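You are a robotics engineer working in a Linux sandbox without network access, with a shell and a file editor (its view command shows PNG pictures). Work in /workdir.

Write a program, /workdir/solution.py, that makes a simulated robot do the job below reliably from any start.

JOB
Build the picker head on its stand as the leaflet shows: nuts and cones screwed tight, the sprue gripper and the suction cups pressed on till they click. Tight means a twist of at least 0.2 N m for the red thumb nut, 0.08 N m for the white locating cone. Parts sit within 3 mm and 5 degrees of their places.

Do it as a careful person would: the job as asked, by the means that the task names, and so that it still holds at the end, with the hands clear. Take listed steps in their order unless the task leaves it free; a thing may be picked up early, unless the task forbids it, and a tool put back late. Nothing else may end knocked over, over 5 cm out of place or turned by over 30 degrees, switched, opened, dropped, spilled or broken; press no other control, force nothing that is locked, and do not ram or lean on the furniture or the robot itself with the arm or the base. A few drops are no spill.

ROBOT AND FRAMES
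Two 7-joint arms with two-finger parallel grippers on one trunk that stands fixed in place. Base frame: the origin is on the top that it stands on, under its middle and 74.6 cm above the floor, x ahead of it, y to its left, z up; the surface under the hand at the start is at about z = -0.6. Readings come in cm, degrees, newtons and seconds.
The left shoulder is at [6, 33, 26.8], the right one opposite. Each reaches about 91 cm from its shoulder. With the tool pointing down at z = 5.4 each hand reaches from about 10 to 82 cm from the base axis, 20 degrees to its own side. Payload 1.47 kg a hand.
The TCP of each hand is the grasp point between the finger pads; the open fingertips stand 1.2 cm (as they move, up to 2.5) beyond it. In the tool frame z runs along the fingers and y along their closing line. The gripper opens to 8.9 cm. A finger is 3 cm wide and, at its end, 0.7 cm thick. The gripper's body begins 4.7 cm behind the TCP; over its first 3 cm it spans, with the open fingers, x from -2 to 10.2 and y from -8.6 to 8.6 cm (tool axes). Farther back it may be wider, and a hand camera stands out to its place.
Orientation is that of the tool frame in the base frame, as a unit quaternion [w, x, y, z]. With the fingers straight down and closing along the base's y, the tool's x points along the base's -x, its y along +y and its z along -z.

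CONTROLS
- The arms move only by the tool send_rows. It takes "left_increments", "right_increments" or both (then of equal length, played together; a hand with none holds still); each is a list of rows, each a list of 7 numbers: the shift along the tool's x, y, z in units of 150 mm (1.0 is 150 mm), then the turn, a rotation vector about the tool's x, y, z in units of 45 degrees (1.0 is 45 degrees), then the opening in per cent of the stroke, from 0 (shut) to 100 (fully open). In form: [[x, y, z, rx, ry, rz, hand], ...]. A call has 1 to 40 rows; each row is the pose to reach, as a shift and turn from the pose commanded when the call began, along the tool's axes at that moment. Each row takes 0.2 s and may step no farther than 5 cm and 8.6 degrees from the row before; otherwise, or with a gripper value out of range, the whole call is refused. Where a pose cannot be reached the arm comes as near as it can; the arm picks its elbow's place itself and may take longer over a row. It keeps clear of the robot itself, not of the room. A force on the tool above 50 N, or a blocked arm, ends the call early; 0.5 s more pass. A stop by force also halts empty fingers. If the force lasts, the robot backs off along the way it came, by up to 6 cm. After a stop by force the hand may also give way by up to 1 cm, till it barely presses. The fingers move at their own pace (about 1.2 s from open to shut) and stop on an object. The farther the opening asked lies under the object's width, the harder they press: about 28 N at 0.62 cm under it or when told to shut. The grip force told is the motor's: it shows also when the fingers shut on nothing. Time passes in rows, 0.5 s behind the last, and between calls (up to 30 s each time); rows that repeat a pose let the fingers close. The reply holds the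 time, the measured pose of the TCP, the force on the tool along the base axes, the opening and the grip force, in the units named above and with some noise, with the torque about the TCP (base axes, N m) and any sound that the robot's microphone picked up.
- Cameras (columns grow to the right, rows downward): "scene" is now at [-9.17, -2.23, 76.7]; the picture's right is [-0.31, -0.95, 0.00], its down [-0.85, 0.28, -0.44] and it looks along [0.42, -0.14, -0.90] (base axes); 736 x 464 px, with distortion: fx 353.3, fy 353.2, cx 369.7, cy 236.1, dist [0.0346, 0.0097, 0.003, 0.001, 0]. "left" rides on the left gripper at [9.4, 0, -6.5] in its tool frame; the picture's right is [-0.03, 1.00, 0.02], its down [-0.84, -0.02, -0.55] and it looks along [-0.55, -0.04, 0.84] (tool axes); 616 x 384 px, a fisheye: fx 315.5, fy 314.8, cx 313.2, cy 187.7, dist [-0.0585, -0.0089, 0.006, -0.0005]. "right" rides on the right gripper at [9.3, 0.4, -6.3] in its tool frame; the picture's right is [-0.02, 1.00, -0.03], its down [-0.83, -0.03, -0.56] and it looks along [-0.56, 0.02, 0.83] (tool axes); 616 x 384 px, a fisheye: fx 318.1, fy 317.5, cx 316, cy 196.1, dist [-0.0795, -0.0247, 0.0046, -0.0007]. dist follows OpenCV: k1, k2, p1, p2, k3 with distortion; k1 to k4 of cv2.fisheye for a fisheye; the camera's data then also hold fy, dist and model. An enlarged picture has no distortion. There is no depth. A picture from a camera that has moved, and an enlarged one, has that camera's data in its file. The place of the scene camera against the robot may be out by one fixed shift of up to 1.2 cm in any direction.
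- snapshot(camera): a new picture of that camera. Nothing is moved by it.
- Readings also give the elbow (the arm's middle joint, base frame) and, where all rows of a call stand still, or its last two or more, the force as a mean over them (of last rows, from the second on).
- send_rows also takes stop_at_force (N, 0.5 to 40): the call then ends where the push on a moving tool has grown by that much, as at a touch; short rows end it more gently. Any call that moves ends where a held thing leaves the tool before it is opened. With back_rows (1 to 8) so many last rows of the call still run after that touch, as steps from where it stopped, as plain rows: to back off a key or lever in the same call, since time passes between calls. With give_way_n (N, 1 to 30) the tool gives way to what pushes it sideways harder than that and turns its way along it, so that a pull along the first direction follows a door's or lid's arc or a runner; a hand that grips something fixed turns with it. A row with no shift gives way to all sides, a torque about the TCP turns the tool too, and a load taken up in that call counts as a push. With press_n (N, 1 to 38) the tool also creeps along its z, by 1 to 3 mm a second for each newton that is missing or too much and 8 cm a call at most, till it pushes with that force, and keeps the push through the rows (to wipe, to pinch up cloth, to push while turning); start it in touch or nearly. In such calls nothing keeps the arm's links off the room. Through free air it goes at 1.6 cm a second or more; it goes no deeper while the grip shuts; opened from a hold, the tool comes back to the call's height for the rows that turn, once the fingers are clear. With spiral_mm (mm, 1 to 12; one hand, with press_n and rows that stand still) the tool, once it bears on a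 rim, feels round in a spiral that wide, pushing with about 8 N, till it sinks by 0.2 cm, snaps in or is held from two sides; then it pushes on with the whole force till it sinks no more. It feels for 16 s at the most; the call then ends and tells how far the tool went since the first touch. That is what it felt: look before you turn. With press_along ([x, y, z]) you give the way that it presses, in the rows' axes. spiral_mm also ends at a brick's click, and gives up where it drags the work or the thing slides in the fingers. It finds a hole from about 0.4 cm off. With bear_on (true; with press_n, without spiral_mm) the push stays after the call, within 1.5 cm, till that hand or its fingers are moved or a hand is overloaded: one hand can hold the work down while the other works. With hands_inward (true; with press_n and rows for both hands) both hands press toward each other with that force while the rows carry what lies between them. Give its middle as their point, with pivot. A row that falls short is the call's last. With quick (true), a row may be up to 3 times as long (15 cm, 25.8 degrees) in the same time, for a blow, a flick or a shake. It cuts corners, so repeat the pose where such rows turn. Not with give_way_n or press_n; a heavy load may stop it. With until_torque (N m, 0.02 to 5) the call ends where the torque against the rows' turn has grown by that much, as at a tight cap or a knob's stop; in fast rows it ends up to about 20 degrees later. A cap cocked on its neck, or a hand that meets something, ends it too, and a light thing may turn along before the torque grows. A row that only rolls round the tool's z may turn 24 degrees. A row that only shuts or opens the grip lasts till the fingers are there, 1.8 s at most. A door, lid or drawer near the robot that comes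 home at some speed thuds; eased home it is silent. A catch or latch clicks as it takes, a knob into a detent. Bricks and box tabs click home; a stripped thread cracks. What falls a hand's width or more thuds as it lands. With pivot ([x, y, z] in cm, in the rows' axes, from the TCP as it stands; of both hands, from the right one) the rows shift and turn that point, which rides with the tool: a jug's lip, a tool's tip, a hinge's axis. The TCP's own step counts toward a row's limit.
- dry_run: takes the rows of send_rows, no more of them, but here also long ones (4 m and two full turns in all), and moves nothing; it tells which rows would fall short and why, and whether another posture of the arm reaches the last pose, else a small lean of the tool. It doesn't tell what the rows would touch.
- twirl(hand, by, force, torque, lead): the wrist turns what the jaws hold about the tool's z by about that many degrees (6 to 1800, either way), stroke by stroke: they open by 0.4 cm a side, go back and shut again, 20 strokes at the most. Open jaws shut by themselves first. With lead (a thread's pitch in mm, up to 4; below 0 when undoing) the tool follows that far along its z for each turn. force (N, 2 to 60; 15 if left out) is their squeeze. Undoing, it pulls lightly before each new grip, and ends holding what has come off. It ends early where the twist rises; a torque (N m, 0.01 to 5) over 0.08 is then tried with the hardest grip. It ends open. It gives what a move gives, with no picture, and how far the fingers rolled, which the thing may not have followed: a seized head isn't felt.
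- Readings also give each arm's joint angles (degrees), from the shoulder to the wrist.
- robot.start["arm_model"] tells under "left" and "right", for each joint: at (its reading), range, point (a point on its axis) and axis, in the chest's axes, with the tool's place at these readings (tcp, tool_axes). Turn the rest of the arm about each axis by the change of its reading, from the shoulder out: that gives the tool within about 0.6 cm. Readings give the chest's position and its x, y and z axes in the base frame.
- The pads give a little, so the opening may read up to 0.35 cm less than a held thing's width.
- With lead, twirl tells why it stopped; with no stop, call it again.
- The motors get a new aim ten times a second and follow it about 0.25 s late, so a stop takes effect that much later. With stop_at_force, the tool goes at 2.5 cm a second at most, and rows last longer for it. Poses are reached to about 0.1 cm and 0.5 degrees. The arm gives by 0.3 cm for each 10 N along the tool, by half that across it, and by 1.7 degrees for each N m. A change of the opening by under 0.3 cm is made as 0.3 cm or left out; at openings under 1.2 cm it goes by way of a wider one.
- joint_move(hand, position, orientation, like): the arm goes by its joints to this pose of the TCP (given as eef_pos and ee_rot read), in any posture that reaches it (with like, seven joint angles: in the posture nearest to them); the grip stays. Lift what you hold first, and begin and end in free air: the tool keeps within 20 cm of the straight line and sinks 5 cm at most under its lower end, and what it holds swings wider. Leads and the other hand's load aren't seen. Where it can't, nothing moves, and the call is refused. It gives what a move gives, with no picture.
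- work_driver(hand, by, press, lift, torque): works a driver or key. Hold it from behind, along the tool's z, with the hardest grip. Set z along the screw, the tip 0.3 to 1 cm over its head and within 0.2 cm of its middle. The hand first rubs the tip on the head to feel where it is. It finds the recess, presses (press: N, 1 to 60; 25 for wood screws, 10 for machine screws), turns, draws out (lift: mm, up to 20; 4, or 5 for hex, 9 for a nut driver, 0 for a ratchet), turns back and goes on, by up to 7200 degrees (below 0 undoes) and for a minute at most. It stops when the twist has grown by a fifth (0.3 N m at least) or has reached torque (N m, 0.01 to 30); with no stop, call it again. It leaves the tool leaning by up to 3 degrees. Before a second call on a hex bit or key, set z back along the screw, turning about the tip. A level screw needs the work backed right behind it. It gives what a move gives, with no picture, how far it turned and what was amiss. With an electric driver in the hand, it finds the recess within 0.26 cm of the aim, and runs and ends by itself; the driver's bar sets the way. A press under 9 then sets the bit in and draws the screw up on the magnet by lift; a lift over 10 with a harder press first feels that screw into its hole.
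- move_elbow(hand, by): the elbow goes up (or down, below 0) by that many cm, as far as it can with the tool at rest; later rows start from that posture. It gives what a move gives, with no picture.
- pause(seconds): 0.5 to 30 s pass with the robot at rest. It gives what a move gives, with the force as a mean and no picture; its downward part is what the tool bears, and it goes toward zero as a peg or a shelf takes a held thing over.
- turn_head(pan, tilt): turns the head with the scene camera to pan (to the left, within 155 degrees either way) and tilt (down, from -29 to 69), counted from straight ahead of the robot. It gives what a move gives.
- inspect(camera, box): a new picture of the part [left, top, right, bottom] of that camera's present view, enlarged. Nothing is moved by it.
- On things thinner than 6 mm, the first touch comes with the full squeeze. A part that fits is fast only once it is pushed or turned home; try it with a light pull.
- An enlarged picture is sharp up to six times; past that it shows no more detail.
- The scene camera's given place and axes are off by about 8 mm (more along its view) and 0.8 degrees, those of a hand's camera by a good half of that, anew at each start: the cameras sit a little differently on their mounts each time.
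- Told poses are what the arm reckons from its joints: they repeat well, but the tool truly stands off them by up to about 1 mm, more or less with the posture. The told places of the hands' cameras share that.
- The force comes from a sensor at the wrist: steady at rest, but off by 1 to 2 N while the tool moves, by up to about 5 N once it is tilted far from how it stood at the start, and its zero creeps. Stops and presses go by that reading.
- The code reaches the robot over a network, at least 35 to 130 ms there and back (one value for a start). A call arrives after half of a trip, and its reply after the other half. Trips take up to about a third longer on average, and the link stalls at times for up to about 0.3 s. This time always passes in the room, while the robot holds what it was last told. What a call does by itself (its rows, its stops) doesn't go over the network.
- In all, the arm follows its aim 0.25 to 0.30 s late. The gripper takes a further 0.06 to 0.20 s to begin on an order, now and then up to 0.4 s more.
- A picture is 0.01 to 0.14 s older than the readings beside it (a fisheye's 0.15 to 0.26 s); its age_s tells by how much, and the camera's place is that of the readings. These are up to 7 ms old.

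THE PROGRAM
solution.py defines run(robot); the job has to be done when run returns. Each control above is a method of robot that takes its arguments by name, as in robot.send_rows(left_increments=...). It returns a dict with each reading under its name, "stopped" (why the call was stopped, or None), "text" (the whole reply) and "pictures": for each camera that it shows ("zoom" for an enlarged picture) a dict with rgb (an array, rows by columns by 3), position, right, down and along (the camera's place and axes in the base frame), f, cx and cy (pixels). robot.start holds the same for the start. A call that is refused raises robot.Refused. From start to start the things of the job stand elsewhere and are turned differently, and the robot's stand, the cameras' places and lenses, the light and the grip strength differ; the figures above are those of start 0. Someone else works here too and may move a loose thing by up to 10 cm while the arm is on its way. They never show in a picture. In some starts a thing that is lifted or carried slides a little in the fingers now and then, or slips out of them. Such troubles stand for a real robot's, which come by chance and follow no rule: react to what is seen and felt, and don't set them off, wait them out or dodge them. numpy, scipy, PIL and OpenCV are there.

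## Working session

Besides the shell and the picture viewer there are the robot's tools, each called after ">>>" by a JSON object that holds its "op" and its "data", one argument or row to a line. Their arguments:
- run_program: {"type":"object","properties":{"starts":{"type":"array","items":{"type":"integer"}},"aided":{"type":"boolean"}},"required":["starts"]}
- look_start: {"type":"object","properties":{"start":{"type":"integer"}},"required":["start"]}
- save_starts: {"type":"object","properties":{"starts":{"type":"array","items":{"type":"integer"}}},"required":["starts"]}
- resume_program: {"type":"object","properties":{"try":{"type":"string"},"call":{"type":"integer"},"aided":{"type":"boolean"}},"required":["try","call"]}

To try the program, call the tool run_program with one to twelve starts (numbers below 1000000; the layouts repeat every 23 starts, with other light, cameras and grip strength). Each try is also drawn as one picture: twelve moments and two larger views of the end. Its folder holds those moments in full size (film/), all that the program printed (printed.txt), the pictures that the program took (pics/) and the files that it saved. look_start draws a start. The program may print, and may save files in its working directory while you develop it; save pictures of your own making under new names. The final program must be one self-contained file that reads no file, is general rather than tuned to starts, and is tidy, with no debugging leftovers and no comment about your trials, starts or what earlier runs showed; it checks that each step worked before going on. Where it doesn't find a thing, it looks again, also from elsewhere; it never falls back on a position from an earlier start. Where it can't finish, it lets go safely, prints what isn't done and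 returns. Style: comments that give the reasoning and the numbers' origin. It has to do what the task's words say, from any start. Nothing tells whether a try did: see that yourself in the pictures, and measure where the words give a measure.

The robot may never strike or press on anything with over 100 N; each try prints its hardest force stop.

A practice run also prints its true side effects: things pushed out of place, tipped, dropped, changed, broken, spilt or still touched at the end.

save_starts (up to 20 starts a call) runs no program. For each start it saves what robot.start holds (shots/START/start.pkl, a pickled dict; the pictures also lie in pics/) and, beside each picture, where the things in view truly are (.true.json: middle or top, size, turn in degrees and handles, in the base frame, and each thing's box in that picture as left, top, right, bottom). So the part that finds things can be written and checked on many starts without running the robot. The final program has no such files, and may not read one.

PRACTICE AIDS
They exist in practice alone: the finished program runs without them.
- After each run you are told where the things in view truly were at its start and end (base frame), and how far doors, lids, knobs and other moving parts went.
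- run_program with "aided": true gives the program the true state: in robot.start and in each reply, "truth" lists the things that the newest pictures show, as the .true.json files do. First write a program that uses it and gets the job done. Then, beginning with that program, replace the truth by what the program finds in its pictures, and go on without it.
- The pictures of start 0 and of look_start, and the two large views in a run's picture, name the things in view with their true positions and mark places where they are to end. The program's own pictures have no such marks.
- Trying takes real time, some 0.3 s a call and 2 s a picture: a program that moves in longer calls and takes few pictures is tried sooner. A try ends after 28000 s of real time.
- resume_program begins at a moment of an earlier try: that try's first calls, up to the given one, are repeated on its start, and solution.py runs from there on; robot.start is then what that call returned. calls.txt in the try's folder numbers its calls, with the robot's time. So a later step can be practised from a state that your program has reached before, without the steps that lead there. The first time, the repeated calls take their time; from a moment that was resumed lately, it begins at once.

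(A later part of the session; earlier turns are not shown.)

>>> {"op": "run_program", "data": {
  "starts": [46,47,71,49,50,51,75,53,54,55,56,57]
}}

```text
start 46: the program ran to its end; ended at 2278 s after 1180 calls; force stops 0; side effects: none; picture: runs/024_start46/film.png
truly, at the start (base frame, cm): aluminium rail middle [12.2, -12.2, 0.4], turned -62.0 degrees; aluminium rail middle [39.9, 1.8, 0.4], turned 99.0 degrees; brass cup stem middle [44.2, -32.7, 1.7], turned 104.0 degrees; brass cup stem middle [25.2, -52.1, 1.7], turned -31.0 degrees; brass cup stem middle [26.0, -38.4, 1.7], turned 128.0 degrees; brass cup stem middle [38.0, -29.2, 1.7], turned 24.0 degrees; red thumb nut middle [25.7, -26.3, 0.2], turned 30.0 degrees; white locating cone middle [37.6, -18.0, 0.4], turned 56.0 degrees; red thumb nut middle [16.0, -46.4, 0.2], turned 168.0 degrees; white locating cone middle [31.0, -2.9, 0.4], turned 62.0 degrees; blue suction cup middle [22.6, 14.0, 0.6], turned 105.0 degrees; blue suction cup middle [31.7, -28.3, 0.6], turned 29.0 degrees; blue suction cup middle [21.8, -8.9, 0.6], turned -5.0 degrees; blue suction cup middle [29.4, -42.8, 0.6], turned -91.0 degrees; sprue gripper middle [37.3, -56.9, 0.4], turned -48.0 degrees; leaflet middle [58.9, -7.8, 13.4], turned -96.0 degrees
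truly, at the end (base frame, cm): aluminium rail middle [32.6, -19.0, 4.8], turned -93.0 degrees; aluminium rail middle [23.0, -18.7, 4.8], turned 88.0 degrees; brass cup stem middle [32.9, -11.6, 5.7], turned 120.0 degrees; brass cup stem middle [23.3, -11.2, 5.7], turned 83.0 degrees; brass cup stem middle [22.6, -26.1, 5.7], turned -142.0 degrees; red thumb nut middle [32.6, -19.0, 6.6], turned 169.0 degrees; white locating cone middle [27.6, -23.3, 7.1], turned 39.0 degrees; red thumb nut middle [23.0, -18.7, 6.6], turned -28.0 degrees; white locating cone middle [28.0, -14.4, 7.1], turned 130.0 degrees; blue suction cup middle [32.3, -26.4, 8.4], turned 42.0 degrees; blue suction cup middle [32.9, -11.6, 8.4], turned 86.0 degrees; blue suction cup middle [23.3, -11.2, 8.4], turned -82.0 degrees; blue suction cup middle [22.6, -26.1, 8.4], turned -43.0 degrees; sprue gripper middle [27.8, -18.8, 6.4], turned -92.0 degrees; orange paper sensor middle [30.0, 87.7, 1.2], turned -84.0 degrees
Trying again: the cup stem left the fingers.
Trying again: the suction cup is not where it was.
The picker head is built.

start 47: the program ran to its end; ended at 2104 s after 1073 calls; force stops 0; side effects: none; picture: runs/024_start47/film.png
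truly, at the start (base frame, cm): aluminium rail middle [21.9, 6.2, 0.4], turned -109.0 degrees; aluminium rail middle [49.1, 11.1, 0.4], turned 166.0 degrees; brass cup stem middle [31.2, -32.5, 1.8], turned 77.0 degrees; brass cup stem middle [34.3, -45.2, 1.8], turned 149.0 degrees; brass cup stem middle [14.5, -41.5, 1.8], turned 171.0 degrees; brass cup stem middle [40.3, -16.4, 1.8], turned 96.0 degrees; red thumb nut middle [32.8, -39.5, 0.2], turned 39.0 degrees; white locating cone middle [31.6, 28.8, 0.4], turned -84.0 degrees; red thumb nut middle [16.4, -19.4, 0.2], turned -174.0 degrees; white locating cone middle [15.2, 25.5, 0.4], turned -129.0 degrees; blue suction cup middle [39.3, -49.2, 0.6], turned 171.0 degrees; blue suction cup middle [11.9, 18.3, 0.6], turned -27.0 degrees; blue suction cup middle [9.2, -13.9, 0.6], turned -27.0 degrees; blue suction cup middle [20.3, -28.6, 0.6], turned 146.0 degrees; sprue gripper middle [28.8, -28.0, 0.4], turned 13.0 degrees; stem rack middle [41.4, -35.6, 0.8], turned -85.0 degrees
truly, at the end (base frame, cm): aluminium rail middle [33.0, -13.7, 5.0], turned -86.0 degrees; aluminium rail middle [23.1, -14.4, 5.0], turned 94.0 degrees; brass cup stem middle [23.6, -22.0, 6.0], turned -155.0 degrees; brass cup stem middle [32.5, -6.0, 6.0], turned -166.0 degrees; brass cup stem middle [22.6, -6.7, 6.0], turned 161.0 degrees; brass cup stem middle [33.6, -21.4, 6.0], turned 49.0 degrees; red thumb nut middle [23.1, -14.4, 6.8], turned 13.0 degrees; white locating cone middle [28.4, -18.6, 7.4], turned -67.0 degrees; red thumb nut middle [33.1, -13.7, 6.8], turned 55.0 degrees; white locating cone middle [27.8, -9.4, 7.4], turned -64.0 degrees; blue suction cup middle [33.6, -21.4, 8.8], turned 64.0 degrees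; blue suction cup middle [32.5, -6.0, 8.8], turned -56.0 degrees; blue suction cup middle [23.6, -22.0, 8.8], turned 154.0 degrees; blue suction cup middle [22.6, -6.7, 8.8], turned -164.0 degrees; sprue gripper middle [28.1, -14.0, 6.6], turned -86.0 degrees; orange paper sensor middle [18.8, 92.1, 1.0], turned -78.0 degrees
Trying again: the cup stem left the fingers.
Trying again: the cup stem left the fingers.
Trying again: the suction cup needs another grip.
The picker head is built.

start 71: the program ran to its end; ended at 2559 s after 1229 calls; force stops 0; side effects: none; picture: runs/024_start71/film.png
truly, at the start (base frame, cm): aluminium rail middle [47.4, 27.4, 0.4], turned -140.0 degrees; aluminium rail middle [42.3, 47.9, 0.4], turned 133.0 degrees; brass cup stem middle [20.2, 10.1, 1.9], turned -63.0 degrees; brass cup stem middle [23.1, -29.6, 1.9], turned 74.0 degrees; brass cup stem middle [11.7, 11.9, 1.9], turned 176.0 degrees; brass cup stem middle [-7.7, 7.5, 1.9], turned -104.0 degrees; red thumb nut middle [21.9, 28.1, 0.2], turned -113.0 degrees; white locating cone middle [32.8, 8.5, 0.4], turned 45.0 degrees; red thumb nut middle [30.9, 24.5, 0.2], turned -30.0 degrees; white locating cone middle [20.5, 38.3, 0.4], turned 63.0 degrees; blue suction cup middle [13.4, 0.8, 0.7], turned -146.0 degrees; blue suction cup middle [34.1, 21.1, 0.7], turned -60.0 degrees; blue suction cup middle [18.1, 24.4, 0.7], turned 174.0 degrees; blue suction cup middle [21.3, 5.0, 0.7], turned 5.0 degrees; sprue gripper middle [32.4, -22.3, 0.4], turned 170.0 degrees; leaflet middle [53.6, 0.2, 13.1], turned -131.0 degrees
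truly, at the end (base frame, cm): aluminium rail middle [22.4, 18.1, 5.1], turned -135.0 degrees; aluminium rail middle [29.6, 11.0, 5.1], turned 46.0 degrees; brass cup stem middle [16.9, 12.5, 6.1], turned 24.0 degrees; brass cup stem middle [35.0, 16.6, 6.1], turned 1.0 degrees; brass cup stem middle [24.1, 5.4, 6.1], turned 67.0 degrees; brass cup stem middle [27.8, 23.6, 6.1], turned 35.0 degrees; red thumb nut middle [29.6, 11.0, 7.0], turned 138.0 degrees; white locating cone middle [29.2, 17.8, 7.5], turned -60.0 degrees; red thumb nut middle [22.4, 18.1, 7.0], turned 19.0 degrees; white locating cone middle [22.7, 11.2, 7.5], turned 157.0 degrees; blue suction cup middle [16.9, 12.5, 8.9], turned 35.0 degrees; blue suction cup middle [27.8, 23.6, 8.9], turned 89.0 degrees; blue suction cup middle [24.1, 5.4, 8.9], turned -179.0 degrees; blue suction cup middle [35.0, 16.6, 8.9], turned 111.0 degrees; sprue gripper middle [26.0, 14.5, 6.8], turned 45.0 degrees; leaflet middle [53.6, 0.2, 13.1], turned -131.0 degrees
Trying again: the fingers did not get the locating cone.
Trying again: the cup stem left the fingers.
Trying again: the cup stem left the fingers.
Trying again: the cup stem left the fingers.
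The picker head is built.

start 49: the program ran to its end; ended at 1938 s after 932 calls; force stops 0; side effects: none; picture: runs/024_start49/film.png
truly, at the start (base frame, cm): aluminium rail middle [34.4, 3.9, 0.1], turned -109.0 degrees; aluminium rail middle [44.4, 0.5, 0.1], turned 103.0 degrees; brass cup stem middle [31.8, -62.5, 1.4], turned -140.0 degrees; brass cup stem middle [16.1, -8.2, 1.4], turned -161.0 degrees; brass cup stem middle [21.2, -35.5, 1.4], turned 77.0 degrees; brass cup stem middle [21.6, -42.3, 1.4], turned 96.0 degrees; red thumb nut middle [26.4, -7.8, -0.1], turned -118.0 degrees; white locating cone middle [25.4, -29.2, 0.1], turned 19.0 degrees; red thumb nut middle [38.6, -19.0, -0.1], turned -103.0 degrees; white locating cone middle [20.8, 18.5, 0.1], turned -145.0 degrees; blue suction cup middle [27.4, -47.3, 0.3], turned -11.0 degrees; blue suction cup middle [17.0, 9.3, 0.3], turned 174.0 degrees; blue suction cup middle [13.6, -18.6, 0.3], turned -134.0 degrees; blue suction cup middle [33.1, -56.2, 0.3], turned 94.0 degrees; sprue gripper middle [23.2, 5.7, 0.1], turned -89.0 degrees; leaflet middle [59.7, -23.0, 12.2], turned -92.0 degrees
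truly, at the end (base frame, cm): aluminium rail middle [30.9, -19.0, 4.3], turned -93.0 degrees; aluminium rail middle [21.6, -18.6, 4.3], turned 87.0 degrees; brass cup stem middle [31.2, -11.9, 5.3], turned -93.0 degrees; brass cup stem middle [30.6, -26.1, 5.3], turned 48.0 degrees; brass cup stem middle [21.3, -25.8, 5.3], turned 93.0 degrees; brass cup stem middle [21.9, -11.5, 5.3], turned -175.0 degrees; red thumb nut middle [21.6, -18.6, 6.1], turned -32.0 degrees; white locating cone middle [26.0, -23.1, 6.6], turned 114.0 degrees; red thumb nut middle [30.9, -19.1, 6.1], turned -3.0 degrees; white locating cone middle [26.4, -14.6, 6.6], turned -83.0 degrees; blue suction cup middle [21.9, -11.5, 7.9], turned -56.0 degrees; blue suction cup middle [21.3, -25.8, 7.9], turned -36.0 degrees; blue suction cup middle [30.6, -26.1, 7.9], turned -133.0 degrees; blue suction cup middle [31.2, -11.9, 7.9], turned 93.0 degrees; sprue gripper middle [26.2, -18.8, 5.9], turned -93.0 degrees; orange paper sensor middle [29.3, 87.6, 0.9], turned -85.0 degrees
Trying again: the fingers did not get the locating cone.
The picker head is built.

start 50: the program ran to its end; ended at 2007 s after 1035 calls; force stops 0; side effects: none; picture: runs/024_start50/film.png
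truly, at the start (base frame, cm): aluminium rail middle [27.5, -4.0, 0.9], turned 35.0 degrees; aluminium rail middle [21.2, 12.6, 0.9], turned 51.0 degrees; brass cup stem middle [28.0, -21.9, 2.2], turned 94.0 degrees; brass cup stem middle [37.4, -44.6, 2.2], turned -149.0 degrees; brass cup stem middle [15.4, -22.1, 2.2], turned -125.0 degrees; brass cup stem middle [5.0, -42.9, 2.2], turned -94.0 degrees; red thumb nut middle [22.5, -26.0, 0.7], turned 165.0 degrees; white locating cone middle [47.6, 6.7, 0.9], turned 34.0 degrees; red thumb nut middle [29.4, -13.6, 0.7], turned -88.0 degrees; white locating cone middle [5.7, 15.0, 0.9], turned -47.0 degrees; blue suction cup middle [5.8, -21.1, 1.1], turned 84.0 degrees; blue suction cup middle [29.5, 13.7, 1.1], turned -180.0 degrees; blue suction cup middle [23.5, -43.4, 1.1], turned -178.0 degrees; blue suction cup middle [28.0, -59.9, 1.1], turned 137.0 degrees; sprue gripper middle [10.8, -42.3, 0.9], turned -168.0 degrees; leaflet middle [52.3, -27.0, 14.1], turned -90.0 degrees
truly, at the end (base frame, cm): aluminium rail middle [24.4, -16.6, 5.0], turned 85.0 degrees; aluminium rail middle [15.6, -15.9, 5.0], turned 85.0 degrees; brass cup stem middle [15.0, -22.6, 5.8], turned 139.0 degrees; brass cup stem middle [25.0, -9.8, 5.8], turned -152.0 degrees; brass cup stem middle [23.8, -23.4, 5.8], turned 129.0 degrees; brass cup stem middle [16.2, -9.1, 5.8], turned -33.0 degrees; red thumb nut middle [15.5, -15.8, 6.6], turned -28.0 degrees; white locating cone middle [20.3, -12.2, 7.1], turned -73.0 degrees; red thumb nut middle [24.4, -16.6, 6.6], turned 132.0 degrees; white locating cone middle [19.6, -20.3, 7.1], turned 62.0 degrees; blue suction cup middle [15.0, -22.6, 8.3], turned 70.0 degrees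; blue suction cup middle [23.8, -23.4, 8.3], turned 30.0 degrees; blue suction cup middle [16.2, -9.1, 8.3], turned 138.0 degrees; blue suction cup middle [25.0, -9.8, 8.3], turned 93.0 degrees; sprue gripper middle [20.0, -16.2, 6.5], turned -95.0 degrees; orange paper sensor middle [27.1, 90.1, 1.6], turned -87.0 degrees
The picker head is built.

start 51: the program ran to its end; ended at 1991 s after 1022 calls; force stops 0; side effects: none; picture: runs/024_start51/film.png
truly, at the start (base frame, cm): aluminium rail middle [41.4, 17.8, 0.5], turned -99.0 degrees; aluminium rail middle [20.3, 17.9, 0.5], turned -75.0 degrees; brass cup stem middle [40.0, -21.9, 2.0], turned -10.0 degrees; brass cup stem middle [48.9, -46.5, 2.0], turned -177.0 degrees; brass cup stem middle [37.1, -17.1, 2.0], turned -79.0 degrees; brass cup stem middle [24.8, -49.4, 2.0], turned -27.0 degrees; red thumb nut middle [32.9, -62.4, 0.3], turned -152.0 degrees; white locating cone middle [38.7, -1.2, 0.5], turned -100.0 degrees; red thumb nut middle [14.1, -24.1, 0.3], turned 126.0 degrees; white locating cone middle [11.7, -16.1, 0.5], turned -14.0 degrees; blue suction cup middle [28.6, -6.9, 0.8], turned 20.0 degrees; blue suction cup middle [22.6, -33.9, 0.8], turned 155.0 degrees; blue suction cup middle [39.0, -10.0, 0.8], turned 55.0 degrees; blue suction cup middle [29.0, -39.4, 0.8], turned -50.0 degrees; sprue gripper middle [16.3, -42.0, 0.5], turned 178.0 degrees; leaflet middle [59.1, -17.3, 12.8], turned -99.0 degrees
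truly, at the end (base frame, cm): aluminium rail middle [32.0, -18.2, 5.2], turned -90.0 degrees; aluminium rail middle [21.7, -18.3, 5.2], turned 90.0 degrees; brass cup stem middle [21.8, -26.1, 6.2], turned 140.0 degrees; brass cup stem middle [31.9, -10.3, 6.2], turned 79.0 degrees; brass cup stem middle [32.0, -26.1, 6.2], turned 72.0 degrees; brass cup stem middle [21.7, -10.4, 6.2], turned 79.0 degrees; red thumb nut middle [32.0, -18.3, 7.1], turned -74.0 degrees; white locating cone middle [26.9, -23.0, 7.7], turned -125.0 degrees; red thumb nut middle [21.7, -18.3, 7.1], turned 142.0 degrees; white locating cone middle [26.8, -13.6, 7.7], turned 94.0 degrees; blue suction cup middle [21.7, -10.4, 9.1], turned -145.0 degrees; blue suction cup middle [21.8, -26.1, 9.1], turned -100.0 degrees; blue suction cup middle [32.0, -26.1, 9.1], turned 142.0 degrees; blue suction cup middle [31.9, -10.3, 9.1], turned -154.0 degrees; sprue gripper middle [26.8, -18.3, 6.9], turned 90.0 degrees; orange paper sensor middle [24.5, 88.2, 1.2], turned -82.0 degrees
Trying again: the fingers did not get the locating cone.
The picker head is built.

start 75: the program ran to its end; ended at 2434 s after 1194 calls; force stops 0; side effects: none; picture: runs/024_start75/film.png
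truly, at the start (base frame, cm): aluminium rail middle [17.2, 21.5, 0.5], turned -26.0 degrees; aluminium rail middle [36.0, 18.9, 0.5], turned -97.0 degrees; brass cup stem middle [30.0, -21.9, 1.8], turned -8.0 degrees; brass cup stem middle [11.4, -0.5, 1.8], turned 18.0 degrees; brass cup stem middle [40.5, -12.9, 1.8], turned 128.0 degrees; brass cup stem middle [24.5, -33.1, 1.8], turned 5.0 degrees; red thumb nut middle [8.0, -22.3, 0.3], turned 96.0 degrees; white locating cone middle [28.8, -16.5, 0.5], turned -72.0 degrees; red thumb nut middle [31.5, -12.7, 0.3], turned -3.0 degrees; white locating cone middle [13.5, -7.1, 0.5], turned -22.0 degrees; blue suction cup middle [47.3, -44.0, 0.8], turned 100.0 degrees; blue suction cup middle [39.1, -1.8, 0.8], turned 138.0 degrees; blue suction cup middle [2.0, 20.7, 0.8], turned -9.0 degrees; blue suction cup middle [21.3, -15.6, 0.8], turned 23.0 degrees; sprue gripper middle [17.0, -24.1, 0.5], turned -70.0 degrees; leaflet middle [53.7, -1.4, 13.8], turned -81.0 degrees
truly, at the end (base frame, cm): aluminium rail middle [27.8, -6.7, 4.8], turned -84.0 degrees; aluminium rail middle [18.6, -7.7, 4.8], turned 96.0 degrees; brass cup stem middle [19.3, -14.7, 5.7], turned -173.0 degrees; brass cup stem middle [17.9, -0.6, 5.7], turned -28.0 degrees; brass cup stem middle [28.5, -13.8, 5.7], turned 99.0 degrees; brass cup stem middle [27.1, 0.4, 5.7], turned 4.0 degrees; red thumb nut middle [18.6, -7.7, 6.5], turned 140.0 degrees; white locating cone middle [23.6, -11.4, 7.0], turned 12.0 degrees; red thumb nut middle [27.8, -6.7, 6.5], turned -47.0 degrees; white locating cone middle [22.8, -3.0, 7.0], turned -27.0 degrees; blue suction cup middle [27.1, 0.4, 8.3], turned 176.0 degrees; blue suction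 cup middle [19.3, -14.7, 8.3], turned 6.0 degrees; blue suction cup middle [17.9, -0.6, 8.3], turned 51.0 degrees; blue suction cup middle [28.5, -13.8, 8.3], turned 23.0 degrees; sprue gripper middle [23.2, -7.2, 6.3], turned -84.0 degrees
Trying again: the fingers did not get the rail.
The picker head is built.

start 53: the program ran to its end; ended at 2742 s after 1398 calls; force stops 0; side effects: none; picture: runs/024_start53/film.png
truly, at the start (base frame, cm): aluminium rail middle [30.5, 4.9, 0.3], turned -101.0 degrees; aluminium rail middle [25.2, -11.2, 0.3], turned -2.0 degrees; brass cup stem middle [30.6, -32.9, 1.7], turned -12.0 degrees; brass cup stem middle [39.4, -28.3, 1.7], turned 140.0 degrees; brass cup stem middle [32.8, -51.6, 1.7], turned -174.0 degrees; brass cup stem middle [19.5, -42.4, 1.7], turned 172.0 degrees; red thumb nut middle [35.8, -43.7, 0.1], turned 107.0 degrees; white locating cone middle [39.6, 0.1, 0.3], turned 18.0 degrees; red thumb nut middle [24.2, -62.9, 0.1], turned -102.0 degrees; white locating cone middle [23.7, -3.3, 0.3], turned -124.0 degrees; blue suction cup middle [21.8, -49.5, 0.6], turned -166.0 degrees; blue suction cup middle [41.6, -18.6, 0.6], turned -125.0 degrees; blue suction cup middle [17.9, 21.9, 0.6], turned 65.0 degrees; blue suction cup middle [43.0, -26.2, 0.6], turned -178.0 degrees; sprue gripper middle [30.6, -64.7, 0.3], turned -89.0 degrees; leaflet middle [59.1, -23.4, 13.4], turned -87.0 degrees
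truly, at the end (base frame, cm): aluminium rail middle [32.9, -25.1, 4.8], turned -86.0 degrees; aluminium rail middle [23.3, -25.9, 4.8], turned -85.0 degrees; brass cup stem middle [33.4, -32.6, 5.7], turned -118.0 degrees; brass cup stem middle [23.9, -33.3, 5.7], turned 171.0 degrees; brass cup stem middle [22.6, -18.5, 5.7], turned 71.0 degrees; red thumb nut middle [23.2, -25.9, 6.6], turned 59.0 degrees; white locating cone middle [28.4, -30.0, 7.1], turned -171.0 degrees; red thumb nut middle [32.9, -25.1, 6.6], turned -41.0 degrees; white locating cone middle [27.7, -21.1, 7.1], turned -32.0 degrees; blue suction cup middle [23.9, -33.3, 8.4], turned 95.0 degrees; blue suction cup middle [33.4, -32.6, 8.4], turned -124.0 degrees; blue suction cup middle [32.3, -17.7, 8.4], turned 20.0 degrees; blue suction cup middle [22.6, -18.5, 8.4], turned -34.0 degrees; sprue gripper middle [28.1, -25.5, 6.4], turned 95.0 degrees; orange paper sensor middle [17.4, 80.4, 1.0], turned -77.0 degrees; blue guide post middle [15.6, 86.3, 0.9], turned -85.0 degrees
Trying again: the rail left the fingers.
Trying again: the rail needs another grip.
Trying again: the sprue gripper left the fingers.
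Trying again: the sprue gripper left the fingers.
Trying again: the suction cup is not where it was.
The picker head is built.

start 54: the program ran to its end; ended at 2640 s after 1276 calls; force stops 0; side effects: none; picture: runs/024_start54/film.png
truly, at the start (base frame, cm): aluminium rail middle [30.9, 1.8, 0.7], turned 47.0 degrees; aluminium rail middle [37.2, 19.7, 0.7], turned -56.0 degrees; brass cup stem middle [37.3, -12.4, 2.1], turned 31.0 degrees; brass cup stem middle [22.6, -49.3, 2.1], turned 54.0 degrees; brass cup stem middle [40.1, -33.3, 2.1], turned -81.0 degrees; brass cup stem middle [26.0, -57.3, 2.1], turned 54.0 degrees; red thumb nut middle [13.2, -22.7, 0.5], turned -156.0 degrees; white locating cone middle [35.1, -17.7, 0.7], turned -52.0 degrees; red thumb nut middle [24.3, -13.0, 0.5], turned -147.0 degrees; white locating cone middle [12.0, -13.0, 0.7], turned -152.0 degrees; blue suction cup middle [16.5, -30.0, 1.0], turned 65.0 degrees; blue suction cup middle [19.7, 14.5, 1.0], turned -81.0 degrees; blue suction cup middle [30.1, -31.7, 1.0], turned 114.0 degrees; blue suction cup middle [4.0, -48.7, 1.0], turned 166.0 degrees; sprue gripper middle [26.7, -41.9, 0.7], turned 173.0 degrees; leaflet middle [55.2, -12.7, 12.7], turned -87.0 degrees
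truly, at the end (base frame, cm): aluminium rail middle [28.7, -21.3, 5.3], turned 86.0 degrees; aluminium rail middle [18.7, -20.5, 5.3], turned -95.0 degrees; brass cup stem middle [28.0, -29.0, 6.3], turned -129.0 degrees; brass cup stem middle [19.3, -12.8, 6.3], turned 160.0 degrees; brass cup stem middle [29.3, -13.6, 6.3], turned -36.0 degrees; brass cup stem middle [18.1, -28.2, 6.3], turned -83.0 degrees; red thumb nut middle [18.7, -20.5, 7.2], turned -65.0 degrees; white locating cone middle [24.1, -16.4, 7.7], turned 98.0 degrees; red thumb nut middle [28.7, -21.3, 7.2], turned -85.0 degrees; white locating cone middle [23.4, -25.5, 7.7], turned 45.0 degrees; blue suction cup middle [19.3, -12.8, 9.1], turned -41.0 degrees; blue suction cup middle [28.0, -29.0, 9.1], turned -50.0 degrees; blue suction cup middle [29.3, -13.6, 9.1], turned 6.0 degrees; blue suction cup middle [18.1, -28.2, 9.1], turned -75.0 degrees; sprue gripper middle [23.7, -20.9, 7.0], turned -95.0 degrees
Trying again: the fingers did not get the suction cup.
Trying again: the left arm was held up.
Trying again: the left arm would come too near itself.
Trying again: the left arm would come too near itself.
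Trying again: no part that is needed can be taken.
The picker head is built.

start 55: the program ran to its end; ended at 2172 s after 1078 calls; force stops 0; side effects: none; picture: runs/024_start55/film.png
truly, at the start (base frame, cm): aluminium rail middle [37.4, -7.0, 0.4], turned -70.0 degrees; aluminium rail middle [36.7, 19.0, 0.4], turned -101.0 degrees; brass cup stem middle [6.0, -54.9, 1.8], turned 142.0 degrees; brass cup stem middle [17.3, -50.6, 1.8], turned -132.0 degrees; brass cup stem middle [24.6, -36.2, 1.8], turned -85.0 degrees; brass cup stem middle [25.4, -50.2, 1.8], turned -81.0 degrees; red thumb nut middle [41.3, -29.1, 0.2], turned 61.0 degrees; white locating cone middle [10.0, -21.5, 0.4], turned 99.0 degrees; red thumb nut middle [16.8, -37.5, 0.2], turned 138.0 degrees; white locating cone middle [32.6, -28.4, 0.4], turned -107.0 degrees; blue suction cup middle [23.3, -42.9, 0.7], turned -4.0 degrees; blue suction cup middle [9.8, 14.4, 0.7], turned -73.0 degrees; blue suction cup middle [47.4, -46.0, 0.7], turned 5.0 degrees; blue suction cup middle [16.0, -31.5, 0.7], turned -116.0 degrees; sprue gripper middle [6.9, 7.2, 0.4], turned 83.0 degrees; leaflet middle [56.8, -16.2, 13.6], turned -92.0 degrees
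truly, at the end (base frame, cm): aluminium rail middle [19.2, -20.6, 4.9], turned -92.0 degrees; aluminium rail middle [29.0, -20.9, 4.9], turned -92.0 degrees; brass cup stem middle [19.0, -28.2, 5.9], turned -83.0 degrees; brass cup stem middle [19.4, -13.1, 5.9], turned -133.0 degrees; brass cup stem middle [28.8, -28.5, 5.9], turned 141.0 degrees; brass cup stem middle [29.2, -13.3, 5.9], turned -26.0 degrees; red thumb nut middle [29.0, -20.9, 6.8], turned -172.0 degrees; white locating cone middle [24.0, -25.2, 7.3], turned -28.0 degrees; red thumb nut middle [19.2, -20.6, 6.8], turned -107.0 degrees; white locating cone middle [24.2, -16.2, 7.3], turned -154.0 degrees; blue suction cup middle [19.4, -13.1, 8.7], turned 70.0 degrees; blue suction cup middle [19.0, -28.2, 8.7], turned 17.0 degrees; blue suction cup middle [29.2, -13.3, 8.7], turned 36.0 degrees; blue suction cup middle [28.8, -28.5, 8.7], turned 61.0 degrees; sprue gripper middle [24.1, -20.7, 6.6], turned 88.0 degrees; orange paper sensor middle [24.8, 85.8, 1.1], turned -83.0 degrees
The picker head is built.

start 56: the program ran to its end; ended at 2082 s after 1015 calls; force stops 0; side effects: none; picture: runs/024_start56/film.png
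truly, at the start (base frame, cm): aluminium rail middle [32.0, -0.8, 0.7], turned -49.0 degrees; aluminium rail middle [10.7, 4.2, 0.7], turned 111.0 degrees; brass cup stem middle [38.4, -19.3, 2.1], turned 73.0 degrees; brass cup stem middle [30.0, -55.7, 2.1], turned -14.0 degrees; brass cup stem middle [46.0, -31.2, 2.1], turned -156.0 degrees; brass cup stem middle [30.4, -33.7, 2.1], turned 118.0 degrees; red thumb nut middle [6.0, 22.8, 0.5], turned 37.0 degrees; white locating cone middle [41.8, 20.3, 0.7], turned -166.0 degrees; red thumb nut middle [22.4, -20.5, 0.5], turned 174.0 degrees; white locating cone middle [22.2, 16.2, 0.7], turned -168.0 degrees; blue suction cup middle [31.8, -17.1, 1.0], turned -45.0 degrees; blue suction cup middle [47.5, -35.9, 1.0], turned -126.0 degrees; blue suction cup middle [22.8, -45.1, 1.0], turned 147.0 degrees; blue suction cup middle [18.8, -24.3, 1.0], turned 3.0 degrees; sprue gripper middle [14.1, -14.3, 0.7], turned -95.0 degrees; leaflet middle [54.0, -2.7, 12.6], turned -87.0 degrees
truly, at the end (base frame, cm): aluminium rail middle [27.8, -10.4, 5.1], turned -85.0 degrees; aluminium rail middle [18.3, -11.3, 5.1], turned 95.0 degrees; brass cup stem middle [19.0, -18.7, 6.1], turned 179.0 degrees; brass cup stem middle [17.5, -4.0, 6.1], turned -73.0 degrees; brass cup stem middle [28.5, -17.8, 6.1], turned 56.0 degrees; brass cup stem middle [27.1, -3.1, 6.1], turned 80.0 degrees; red thumb nut middle [18.3, -11.3, 6.9], turned -150.0 degrees; white locating cone middle [22.6, -6.5, 7.4], turned -15.0 degrees; red thumb nut middle [27.8, -10.4, 6.9], turned 150.0 degrees; white locating cone middle [23.5, -15.3, 7.4], turned -165.0 degrees; blue suction cup middle [27.1, -3.1, 8.8], turned 89.0 degrees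; blue suction cup middle [28.5, -17.8, 8.8], turned -126.0 degrees; blue suction cup middle [17.5, -4.0, 8.8], turned -98.0 degrees; blue suction cup middle [19.0, -18.7, 8.8], turned 161.0 degrees; sprue gripper middle [23.0, -10.9, 6.7], turned -84.0 degrees
Trying again: the suction cup needs another grip.
The picker head is built.

start 57: the program ran to its end; ended at 1805 s after 894 calls; force stops 0; side effects: none; picture: runs/024_start57/film.png
truly, at the start (base frame, cm): aluminium rail middle [43.4, 9.5, 0.2], turned 147.0 degrees; aluminium rail middle [14.0, 9.6, 0.2], turned -89.0 degrees; brass cup stem middle [27.0, -8.4, 1.5], turned 50.0 degrees; brass cup stem middle [32.9, -27.7, 1.5], turned 14.0 degrees; brass cup stem middle [31.5, -31.0, 1.5], turned 49.0 degrees; brass cup stem middle [34.3, -34.5, 1.5], turned -103.0 degrees; red thumb nut middle [24.4, -32.5, 0.0], turned -168.0 degrees; white locating cone middle [22.8, 7.4, 0.2], turned 59.0 degrees; red thumb nut middle [29.9, -39.6, 0.0], turned -126.0 degrees; white locating cone middle [23.6, -45.3, 0.2], turned 75.0 degrees; blue suction cup middle [32.7, -47.9, 0.4], turned -94.0 degrees; blue suction cup middle [28.7, 13.9, 0.4], turned 177.0 degrees; blue suction cup middle [13.0, -10.2, 0.4], turned 167.0 degrees; blue suction cup middle [43.6, -54.3, 0.4], turned 23.0 degrees; sprue gripper middle [16.7, 27.9, 0.2], turned -171.0 degrees; stem rack middle [42.1, -41.9, 0.6], turned -108.0 degrees
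truly, at the end (base frame, cm): aluminium rail middle [32.1, -17.7, 4.5], turned 93.0 degrees; aluminium rail middle [22.7, -18.2, 4.5], turned -87.0 degrees; brass cup stem middle [23.1, -25.4, 5.4], turned 172.0 degrees; brass cup stem middle [22.3, -11.0, 5.4], turned 64.0 degrees; brass cup stem middle [32.5, -24.9, 5.4], turned -55.0 degrees; brass cup stem middle [31.7, -10.5, 5.4], turned -59.0 degrees; red thumb nut middle [32.1, -17.7, 6.2], turned -94.0 degrees; white locating cone middle [27.7, -22.2, 6.7], turned -25.0 degrees; red thumb nut middle [22.8, -18.2, 6.2], turned 27.0 degrees; white locating cone middle [27.2, -13.7, 6.7], turned 77.0 degrees; blue suction cup middle [22.3, -11.0, 8.0], turned -4.0 degrees; blue suction cup middle [23.1, -25.4, 8.0], turned -18.0 degrees; blue suction cup middle [32.5, -24.9, 8.0], turned 18.0 degrees; blue suction cup middle [31.7, -10.5, 8.0], turned -27.0 degrees; sprue gripper middle [27.4, -18.0, 6.0], turned -88.0 degrees; orange paper sensor middle [19.7, 88.3, 1.1], turned -79.0 degrees
The picker head is built.
```

```bash
cd /workdir; ls runs/024_start46 | head -40 | tr '\n' ' '; echo; for d in runs/024_*; do echo "$(basename $d): snaps $(grep -c -i -E 'heard.*(snap|click)' $d/log.txt) thuds $(grep -c -i -E 'heard.*thud' $d/log.txt) crack $(grep -c -i crack $d/log.txt) tight $(grep -c 'rose to the torque' $d/log.txt) other-twirl-stops $(grep twirl $d/log.txt | grep STOP | grep -v -c 'rose to the torque') views $(sed -n '/> calibrate/,/> feel_plate/p' $d/log.txt | grep -c 'go_to_any  = True')"; done; grep -h twirl runs/024_*/log.txt | grep STOP | grep -v 'rose to the torque' | sed 's/.*torque.: /torque /' | sed -E 's/\} .*STOP/ STOP/' | cut -c1-220
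```

```text
calls.txt f0.gz f1.gz f10.gz f11.gz f12.gz f13.gz f14.gz f2.gz f3.gz f4.gz f5.gz f6.gz f7.gz f8.gz f9.gz film film.png fits.pkl log.txt pics printed.txt rec.pkl solution.py t746.gz t829.gz 
024_start46: snaps 5 thuds 0 crack 0 tight 4 other-twirl-stops 0 views 11
024_start47: snaps 5 thuds 0 crack 0 tight 4 other-twirl-stops 0 views 12
024_start49: snaps 5 thuds 0 crack 0 tight 4 other-twirl-stops 0 views 12
024_start50: snaps 5 thuds 0 crack 0 tight 4 other-twirl-stops 0 views 12
024_start51: snaps 5 thuds 0 crack 0 tight 4 other-twirl-stops 0 views 11
024_start53: snaps 5 thuds 1 crack 0 tight 4 other-twirl-stops 0 views 12
024_start54: snaps 5 thuds 0 crack 0 tight 5 other-twirl-stops 0 views 11
024_start55: snaps 5 thuds 0 crack 0 tight 4 other-twirl-stops 0 views 11
024_start56: snaps 5 thuds 0 crack 0 tight 4 other-twirl-stops 0 views 12
024_start57: snaps 5 thuds 0 crack 0 tight 4 other-twirl-stops 0 views 12
024_start71: snaps 5 thuds 0 crack 0 tight 4 other-twirl-stops 0 views 12
024_start75: snaps 5 thuds 0 crack 0 tight 4 other-twirl-stops 0 views 12
```

View /workdir/runs/024_start54/film.png

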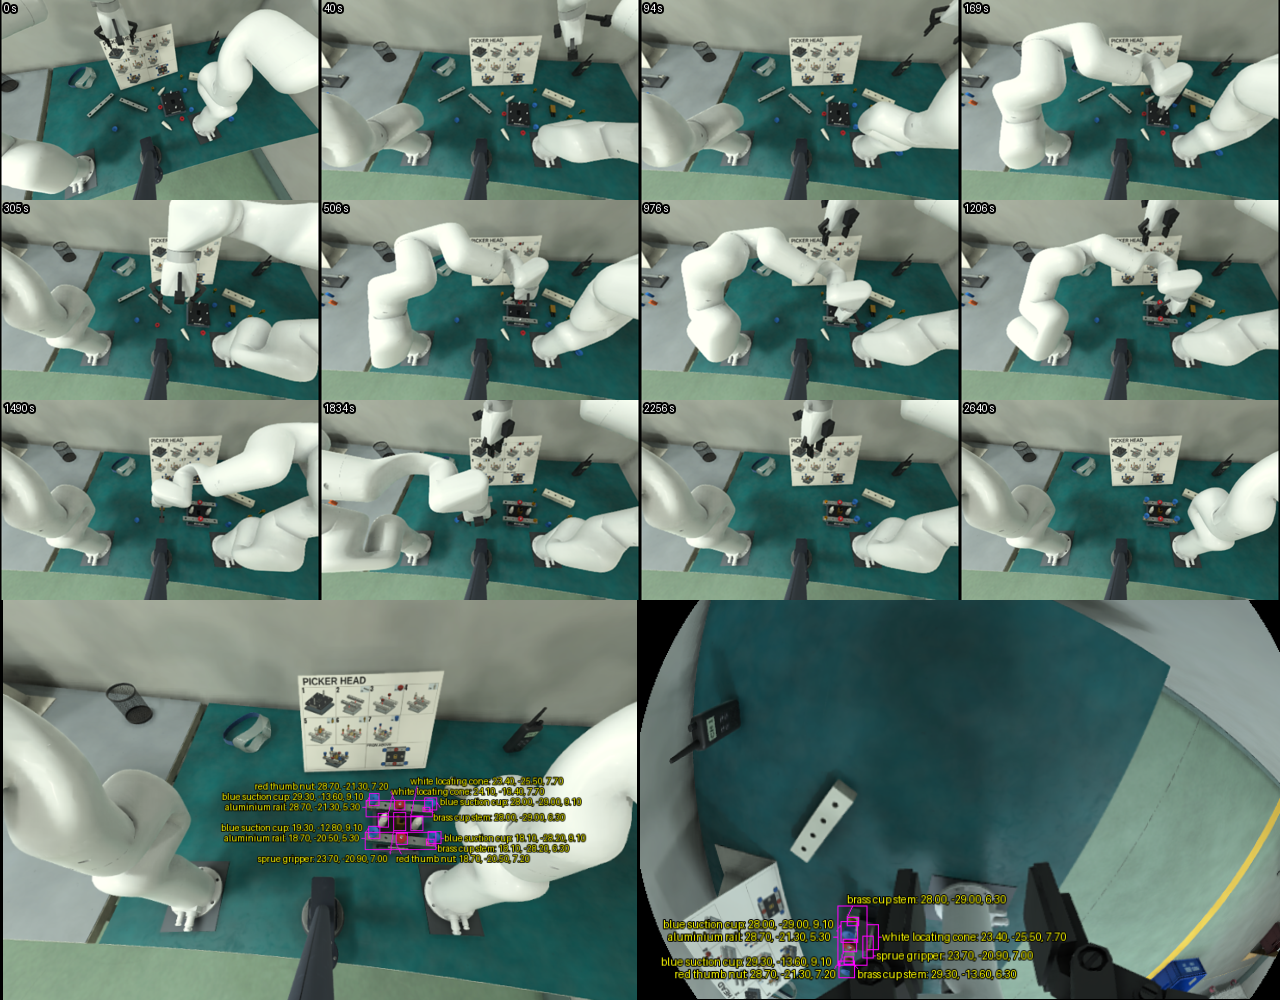

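```bash
cd /workdir && grep -n -E "FILL [2-6] |twirl|< inspect_seat|screw_tight" runs/024_start54/log.txt | sed -n 1,60p | sed -E "s/'//g; s/stopped in row [0-9]+ \((left|right) hand\): //" | cut -c1-270 | head -42
```

```text
367:< inspect_seat  = (rail@[28.66 -21.28 5.36]/0 0.02)
422:< inspect_seat  = (rail@[18.76 -20.50 5.35]/0 0.04)
423:=== FILL 2 nut@[28.68 -21.31 7.20]/0 call 244
477:< inspect_seat  = (nut@[28.63 -21.27 8.09]/0 0.92)
478:> screw_tight L[28.68 -21.31 9.31]y0p0o3.6c1.4 nut@[28.63 -21.27 8.09]/0
482: . 278 570.3 twirl L {by: 1800, force: 15, torque: 0.3, lead: 1.25} [28.69 -21.32 9.86] F [0.3, -0.3, 0.2] w 4.09 0.1 [30 41 48 95 -36 60 -161] [fingers rolled: 970.0, strokes: 6]
483: . 279 633.1 twirl L {by: 1800, force: 15, torque: 0.3, lead: 1.25} [28.74 -21.35 9.42] F [-0.1, -0.5, 0.4] w 3.99 0.0 [27 44 51 95 -39 61 -160] [fingers rolled: 900.0, strokes: 6]
484: . 280 669.0 twirl L {by: 1800, force: 15, torque: 0.3, lead: 1.25} [28.72 -21.28 9.41] F [-0.1, -0.6, 0.5] w 3.89 0.0 [47 33 25 97 -17 53 -18] STOP: the twist at the wrist rose to the torque asked for [fingers rolled: 256.0, strokes: 4]
488:< screw_tight  = True
500:< inspect_seat  = (nut@[28.65 -21.28 7.31]/0 0.13)
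501:=== FILL 3 nut@[18.71 -20.50 7.20]/0 call 289
611:< inspect_seat  = (nut@[18.77 -20.51 8.06]/0 0.86)
612:> screw_tight L[18.71 -20.50 9.31]y-180p0o3.6c1.4 nut@[18.77 -20.51 8.06]/0
616: . 354 856.7 twirl L {by: 1800, force: 15, torque: 0.3, lead: 1.25} [18.74 -20.48 10.01] F [-0.7, -0.2, 0.6] w 4.12 0.0 [50 27 30 107 -18 50 -18] [fingers rolled: 948.0, strokes: 7]
617: . 355 917.5 twirl L {by: 1800, force: 15, torque: 0.3, lead: 1.25} [18.70 -20.55 9.88] F [-0.4, -0.4, 0.5] w 3.96 0.1 [20 52 72 104 -55 67 -170] [fingers rolled: 540.0, strokes: 8]
618: . 356 975.5 twirl L {by: 1800, force: 15, torque: 0.3, lead: 1.25} [18.71 -20.54 9.64] F [-0.6, -0.2, 0.8] w 3.99 0.1 [40 31 42 107 -27 52 -50] STOP: the twist at the wrist rose to the torque asked for [fingers rolled: 632.0, strokes: 6]
622:! screw_tight TROUBLE the left arm was held up
637:< inspect_seat  = (nut@[18.74 -20.54 7.29]/0 0.10)
638:> screw_tight L[18.71 -20.50 9.31]y-180p0o3.6c1.4 nut@[18.74 -20.54 7.29]/0
642: . 370 1008.7 twirl L {by: 1800, force: 15, torque: 0.3, lead: 1.25} [18.70 -20.53 9.39] F [-0.8, -0.3, 0.6] w 3.99 0.1 [77 24 -0 108 1 47 105] STOP: the twist at the wrist rose to the torque asked for [fingers rolled: 29.0, strokes: 2]
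646:< screw_tight  = True
659:< inspect_seat  = (nut@[18.76 -20.52 7.32]/0 0.13)
660:=== FILL 4 cone@[23.32 -25.48 7.72]/0 call 379
789:< inspect_seat  = (cone@[23.40 -25.44 8.26]/0 0.54)
790:> screw_tight L[23.32 -25.48 9.21]y-120p0o3.1c0.8 cone@[23.40 -25.44 8.26]/0
794: . 453 1206.4 twirl L {by: 1800, force: 15, torque: 0.14, lead: 1.0} [23.37 -25.47 9.63] F [-1.2, -0.3, 0.9] w 3.14 0.1 [35 47 52 90 -40 62 -154] [fingers rolled: 1210.0, strokes: 7]
795: . 454 1227.1 twirl L {by: 1800, force: 15, torque: 0.14, lead: 1.0} [23.36 -25.47 9.59] F [-0.9, -0.4, 0.7] w 3.17 0.1 [56 36 22 91 -16 55 1] STOP: the twist at the wrist rose to the torque asked for [fingers rolled: 1.0, strokes: 2]
799:< screw_tight  = True
811:< inspect_seat  = (cone@[23.39 -25.42 7.90]/0 0.17)
812:=== FILL 5 cone@[24.07 -16.34 7.72]/0 call 463
933:< inspect_seat  = (cone@[24.07 -16.36 8.18]/0 0.46)
934:> screw_tight L[24.07 -16.34 9.21]y90p0o3.1c0.5 cone@[24.07 -16.36 8.18]/0
938: . 534 1415.1 twirl L {by: 1800, force: 15, torque: 0.14, lead: 1.0} [24.11 -16.33 9.48] F [-0.9, -0.2, 0.7] w 3.17 0.2 [20 34 57 111 -35 55 -167] [fingers rolled: 1070.0, strokes: 7]
939: . 535 1440.2 twirl L {by: 1800, force: 15, torque: 0.14, lead: 1.0} [24.18 -16.34 9.37] F [-0.8, -0.5, 0.6] w 3.14 0.1 [30 28 44 112 -25 50 -96] STOP: the twist at the wrist rose to the torque asked for [fingers rolled: 138.0, strokes: 3]
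943:< screw_tight  = True
956:< inspect_seat  = (cone@[24.04 -16.36 7.85]/0 0.13)
957:=== FILL 6 gripper@[23.70 -20.91 6.99]/0 call 545
1133:< inspect_seat  = (gripper@[23.70 -20.85 6.93]/0 -0.07)
1168:< inspect_seat  = (gripper@[23.74 -20.89 6.94]/0 -0.05)
1226:< inspect_seat  = (stem@[28.10 -28.97 6.34]/0 0.04)
1346:< inspect_seat  = (stem@[18.14 -28.21 6.30]/0 -0.01)
1407:< inspect_seat  = (stem@[29.25 -13.52 6.25]/0 -0.04)
```

```bash
cd /workdir && grep -n -B7 -E "TROUBLE" runs/024_start54/log.txt | grep -v "^[0-9]*- *~" | sed -E "s/'//g" | cut -c1-240 | tail -34; ls /workdir/runs/024_start54/film | tr '\n' ' '; tail -5 runs/024_start54/calls.txt | cut -c1-200
```

```text
616- . 354 856.7 twirl L {by: 1800, force: 15, torque: 0.3, lead: 1.25} [18.74 -20.48 10.01] F [-0.7, -0.2, 0.6] w 4.12 0.0 [50 27 30 107 -18 50 -18] [fingers rolled: 948.0, strokes: 7]
617- . 355 917.5 twirl L {by: 1800, force: 15, torque: 0.3, lead: 1.25} [18.70 -20.55 9.88] F [-0.4, -0.4, 0.5] w 3.96 0.1 [20 52 72 104 -55 67 -170] [fingers rolled: 540.0, strokes: 8]
618- . 356 975.5 twirl L {by: 1800, force: 15, torque: 0.3, lead: 1.25} [18.71 -20.54 9.64] F [-0.6, -0.2, 0.8] w 3.99 0.1 [40 31 42 107 -27 52 -50] STOP: the twist at the wrist rose to the torque asked for [fingers rolled: 632.0, strokes: 
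619- . 357 976.9 rows L 1 [18.71 -20.55 9.64] F [-0.7, -0.2, 0.9] w 3.6 0.0
620- . 358 978.4 rows L 4 [18.72 -20.53 12.21] F [-0.7, -0.1, 0.8] w 3.6 0.1
621- . 359 979.6 rows L 4 [18.70 -20.54 16.03] F [-0.9, -0.4, 0.7] w 3.6 0.0 [left hand out of reach, approached as far as the arm can: row 3 (row 3: the arm would meet the other arm; short by 0.8 cm and 0.0 degrees)]
622:! screw_tight TROUBLE the left arm was held up
--
1642-  . 940 2089.7 joint_move R [38.93 -55.84 39.89] F [-0.6, -0.9, 0.3] w 4.09 0.0 [-36 -14 1 103 0 90 0]
1643-  . 941 2092.1 joint_move R [45.81 -29.55 40.02] F [-0.9, -0.9, 0.9] w 4.09 0.1 [3 -14 1 103 0 91 -0]
1644-  . 942 2093.8 joint_move R [34.22 -4.75 40.01] F [-0.7, -0.8, 0.2] w 4.09 0.0 [45 -14 0 103 0 91 -0]
1645-  . 943 2095.5 joint_move L [18.36 -16.42 15.43] F [-1.1, -0.3, 1.1] w 2.05 10.5 [68 12 8 115 -0 53 83] UNLIKE [73 12 2 115 1 53 82]
1646-  . REFUSED joint_move left [18.079221378294207, -28.208233346309267, 18.753051141564676] the robot refused: it found no way there; nothing moved
1647-  . 944 2097.4 rows L 6 [18.30 -27.58 18.59] F [-1.1, -0.9, 1.0] w 2.05 10.9 [left hand out of reach, approached as far as the arm can: row 6 (row 6: the arm would meet the other arm; short by 0.7 cm and 2.0 degrees)]
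1648-  . 945 dry_run L 3 [left hand would fall short: row 1, 2, 3 (row 1: the arm would meet the other arm; short by 2.3 cm and 1.0 degrees; another posture of the arm reaches the last pose)]
1649: ! approach TROUBLE the left arm would come too near itself
--
1680- < route R = ([45 -14 0 103 0 91 0])
1681- . 960 2129.9 joint_move R [34.28 -4.85 39.96] F [-0.6, -0.8, -0.3] w 4.09 0.0 [46 -14 -1 103 -0 91 0]
1682- . 961 2133.8 joint_move L [16.80 -1.16 9.69] F [-1.0, -1.1, 0.9] w 3.63 0.0 [66 -8 6 150 2 38 41]
1683- . 962 2135.4 joint_move L [18.38 -16.38 15.49] F [-0.9, -0.6, 0.9] w 3.63 0.1 [71 12 5 115 0 54 68]
1684- . REFUSED joint_move left [18.08913669977462, -28.19605656560794, 18.753051070471408] the robot refused: it found no way there; nothing moved
1685- . 963 2137.3 rows L 6 [18.07 -27.36 18.56] F [-1.1, -0.8, 1.1] w 3.63 0.0 [left hand out of reach, approached as far as the arm can: row 6 (row 6: the arm would meet the other arm; short by 0.9 cm and 2.0 degrees)]
1686- . 964 dry_run L 3 [left hand would fall short: row 1, 2, 3 (row 1: the arm would meet the other arm; short by 2.4 cm and 1.0 degrees; another posture of the arm reaches the last pose)]
1687:! approach TROUBLE the left arm would come too near itself
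--
2006-   . 1147 2434.6 rows L 3 [24.96 0.35 10.07] F [-1.0, -1.0, 0.9] w 3.89 0.0
2007- < move_aside  = True
2008-< direct cup@[19.33 -12.82 9.09]/0 (cup@[24.87 0.10 0.96]/180) = None
2009-> make_ready (cup@[24.87 0.10 0.96]/180)
2010- > move_aside cup@[24.87 0.10 0.96]/180
2011-  < moving cup@[24.87 0.10 0.96]/180 = None
2012- < move_aside  = False
2013:! make_ready TROUBLE no part that is needed can be taken
00_0s.png 01_40s.png 02_94s.png 03_169s.png 04_305s.png 05_506s.png 06_976s.png 07_1206s.png 08_1490s.png 09_1834s.png 10_2256s.png 11_2640s.png 1269 2631.5 s inspect
1270 2634.6 s joint_move
1271 2636.5 s joint_move
1272 2638.8 s joint_move
1273 2640.4 s joint_move
```

```bash
cd /workdir && cat build.sh && wc -l src/*.py && python3 lg.py 024_start54 1935 2025 | cut -c1-220
```

```text
#!/bin/bash
cd /workdir; python3 - "$@" <<'P'
import glob,sys
open('solution.py','w').write('\n\n\n'.join(open(f).read().strip('\n') for f in sorted(glob.glob('src/*.py'))+sys.argv[1:])+'\n')
P
python3 -m py_compile solution.py; wc -l solution.py
   351 src/a_geometry.py
   188 src/b_shapes.py
   261 src/c_vision.py
   252 src/d_arm.py
   314 src/e_finding.py
   149 src/f_room.py
   451 src/g_planner.py
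   617 src/h_job.py
  2583 total
```

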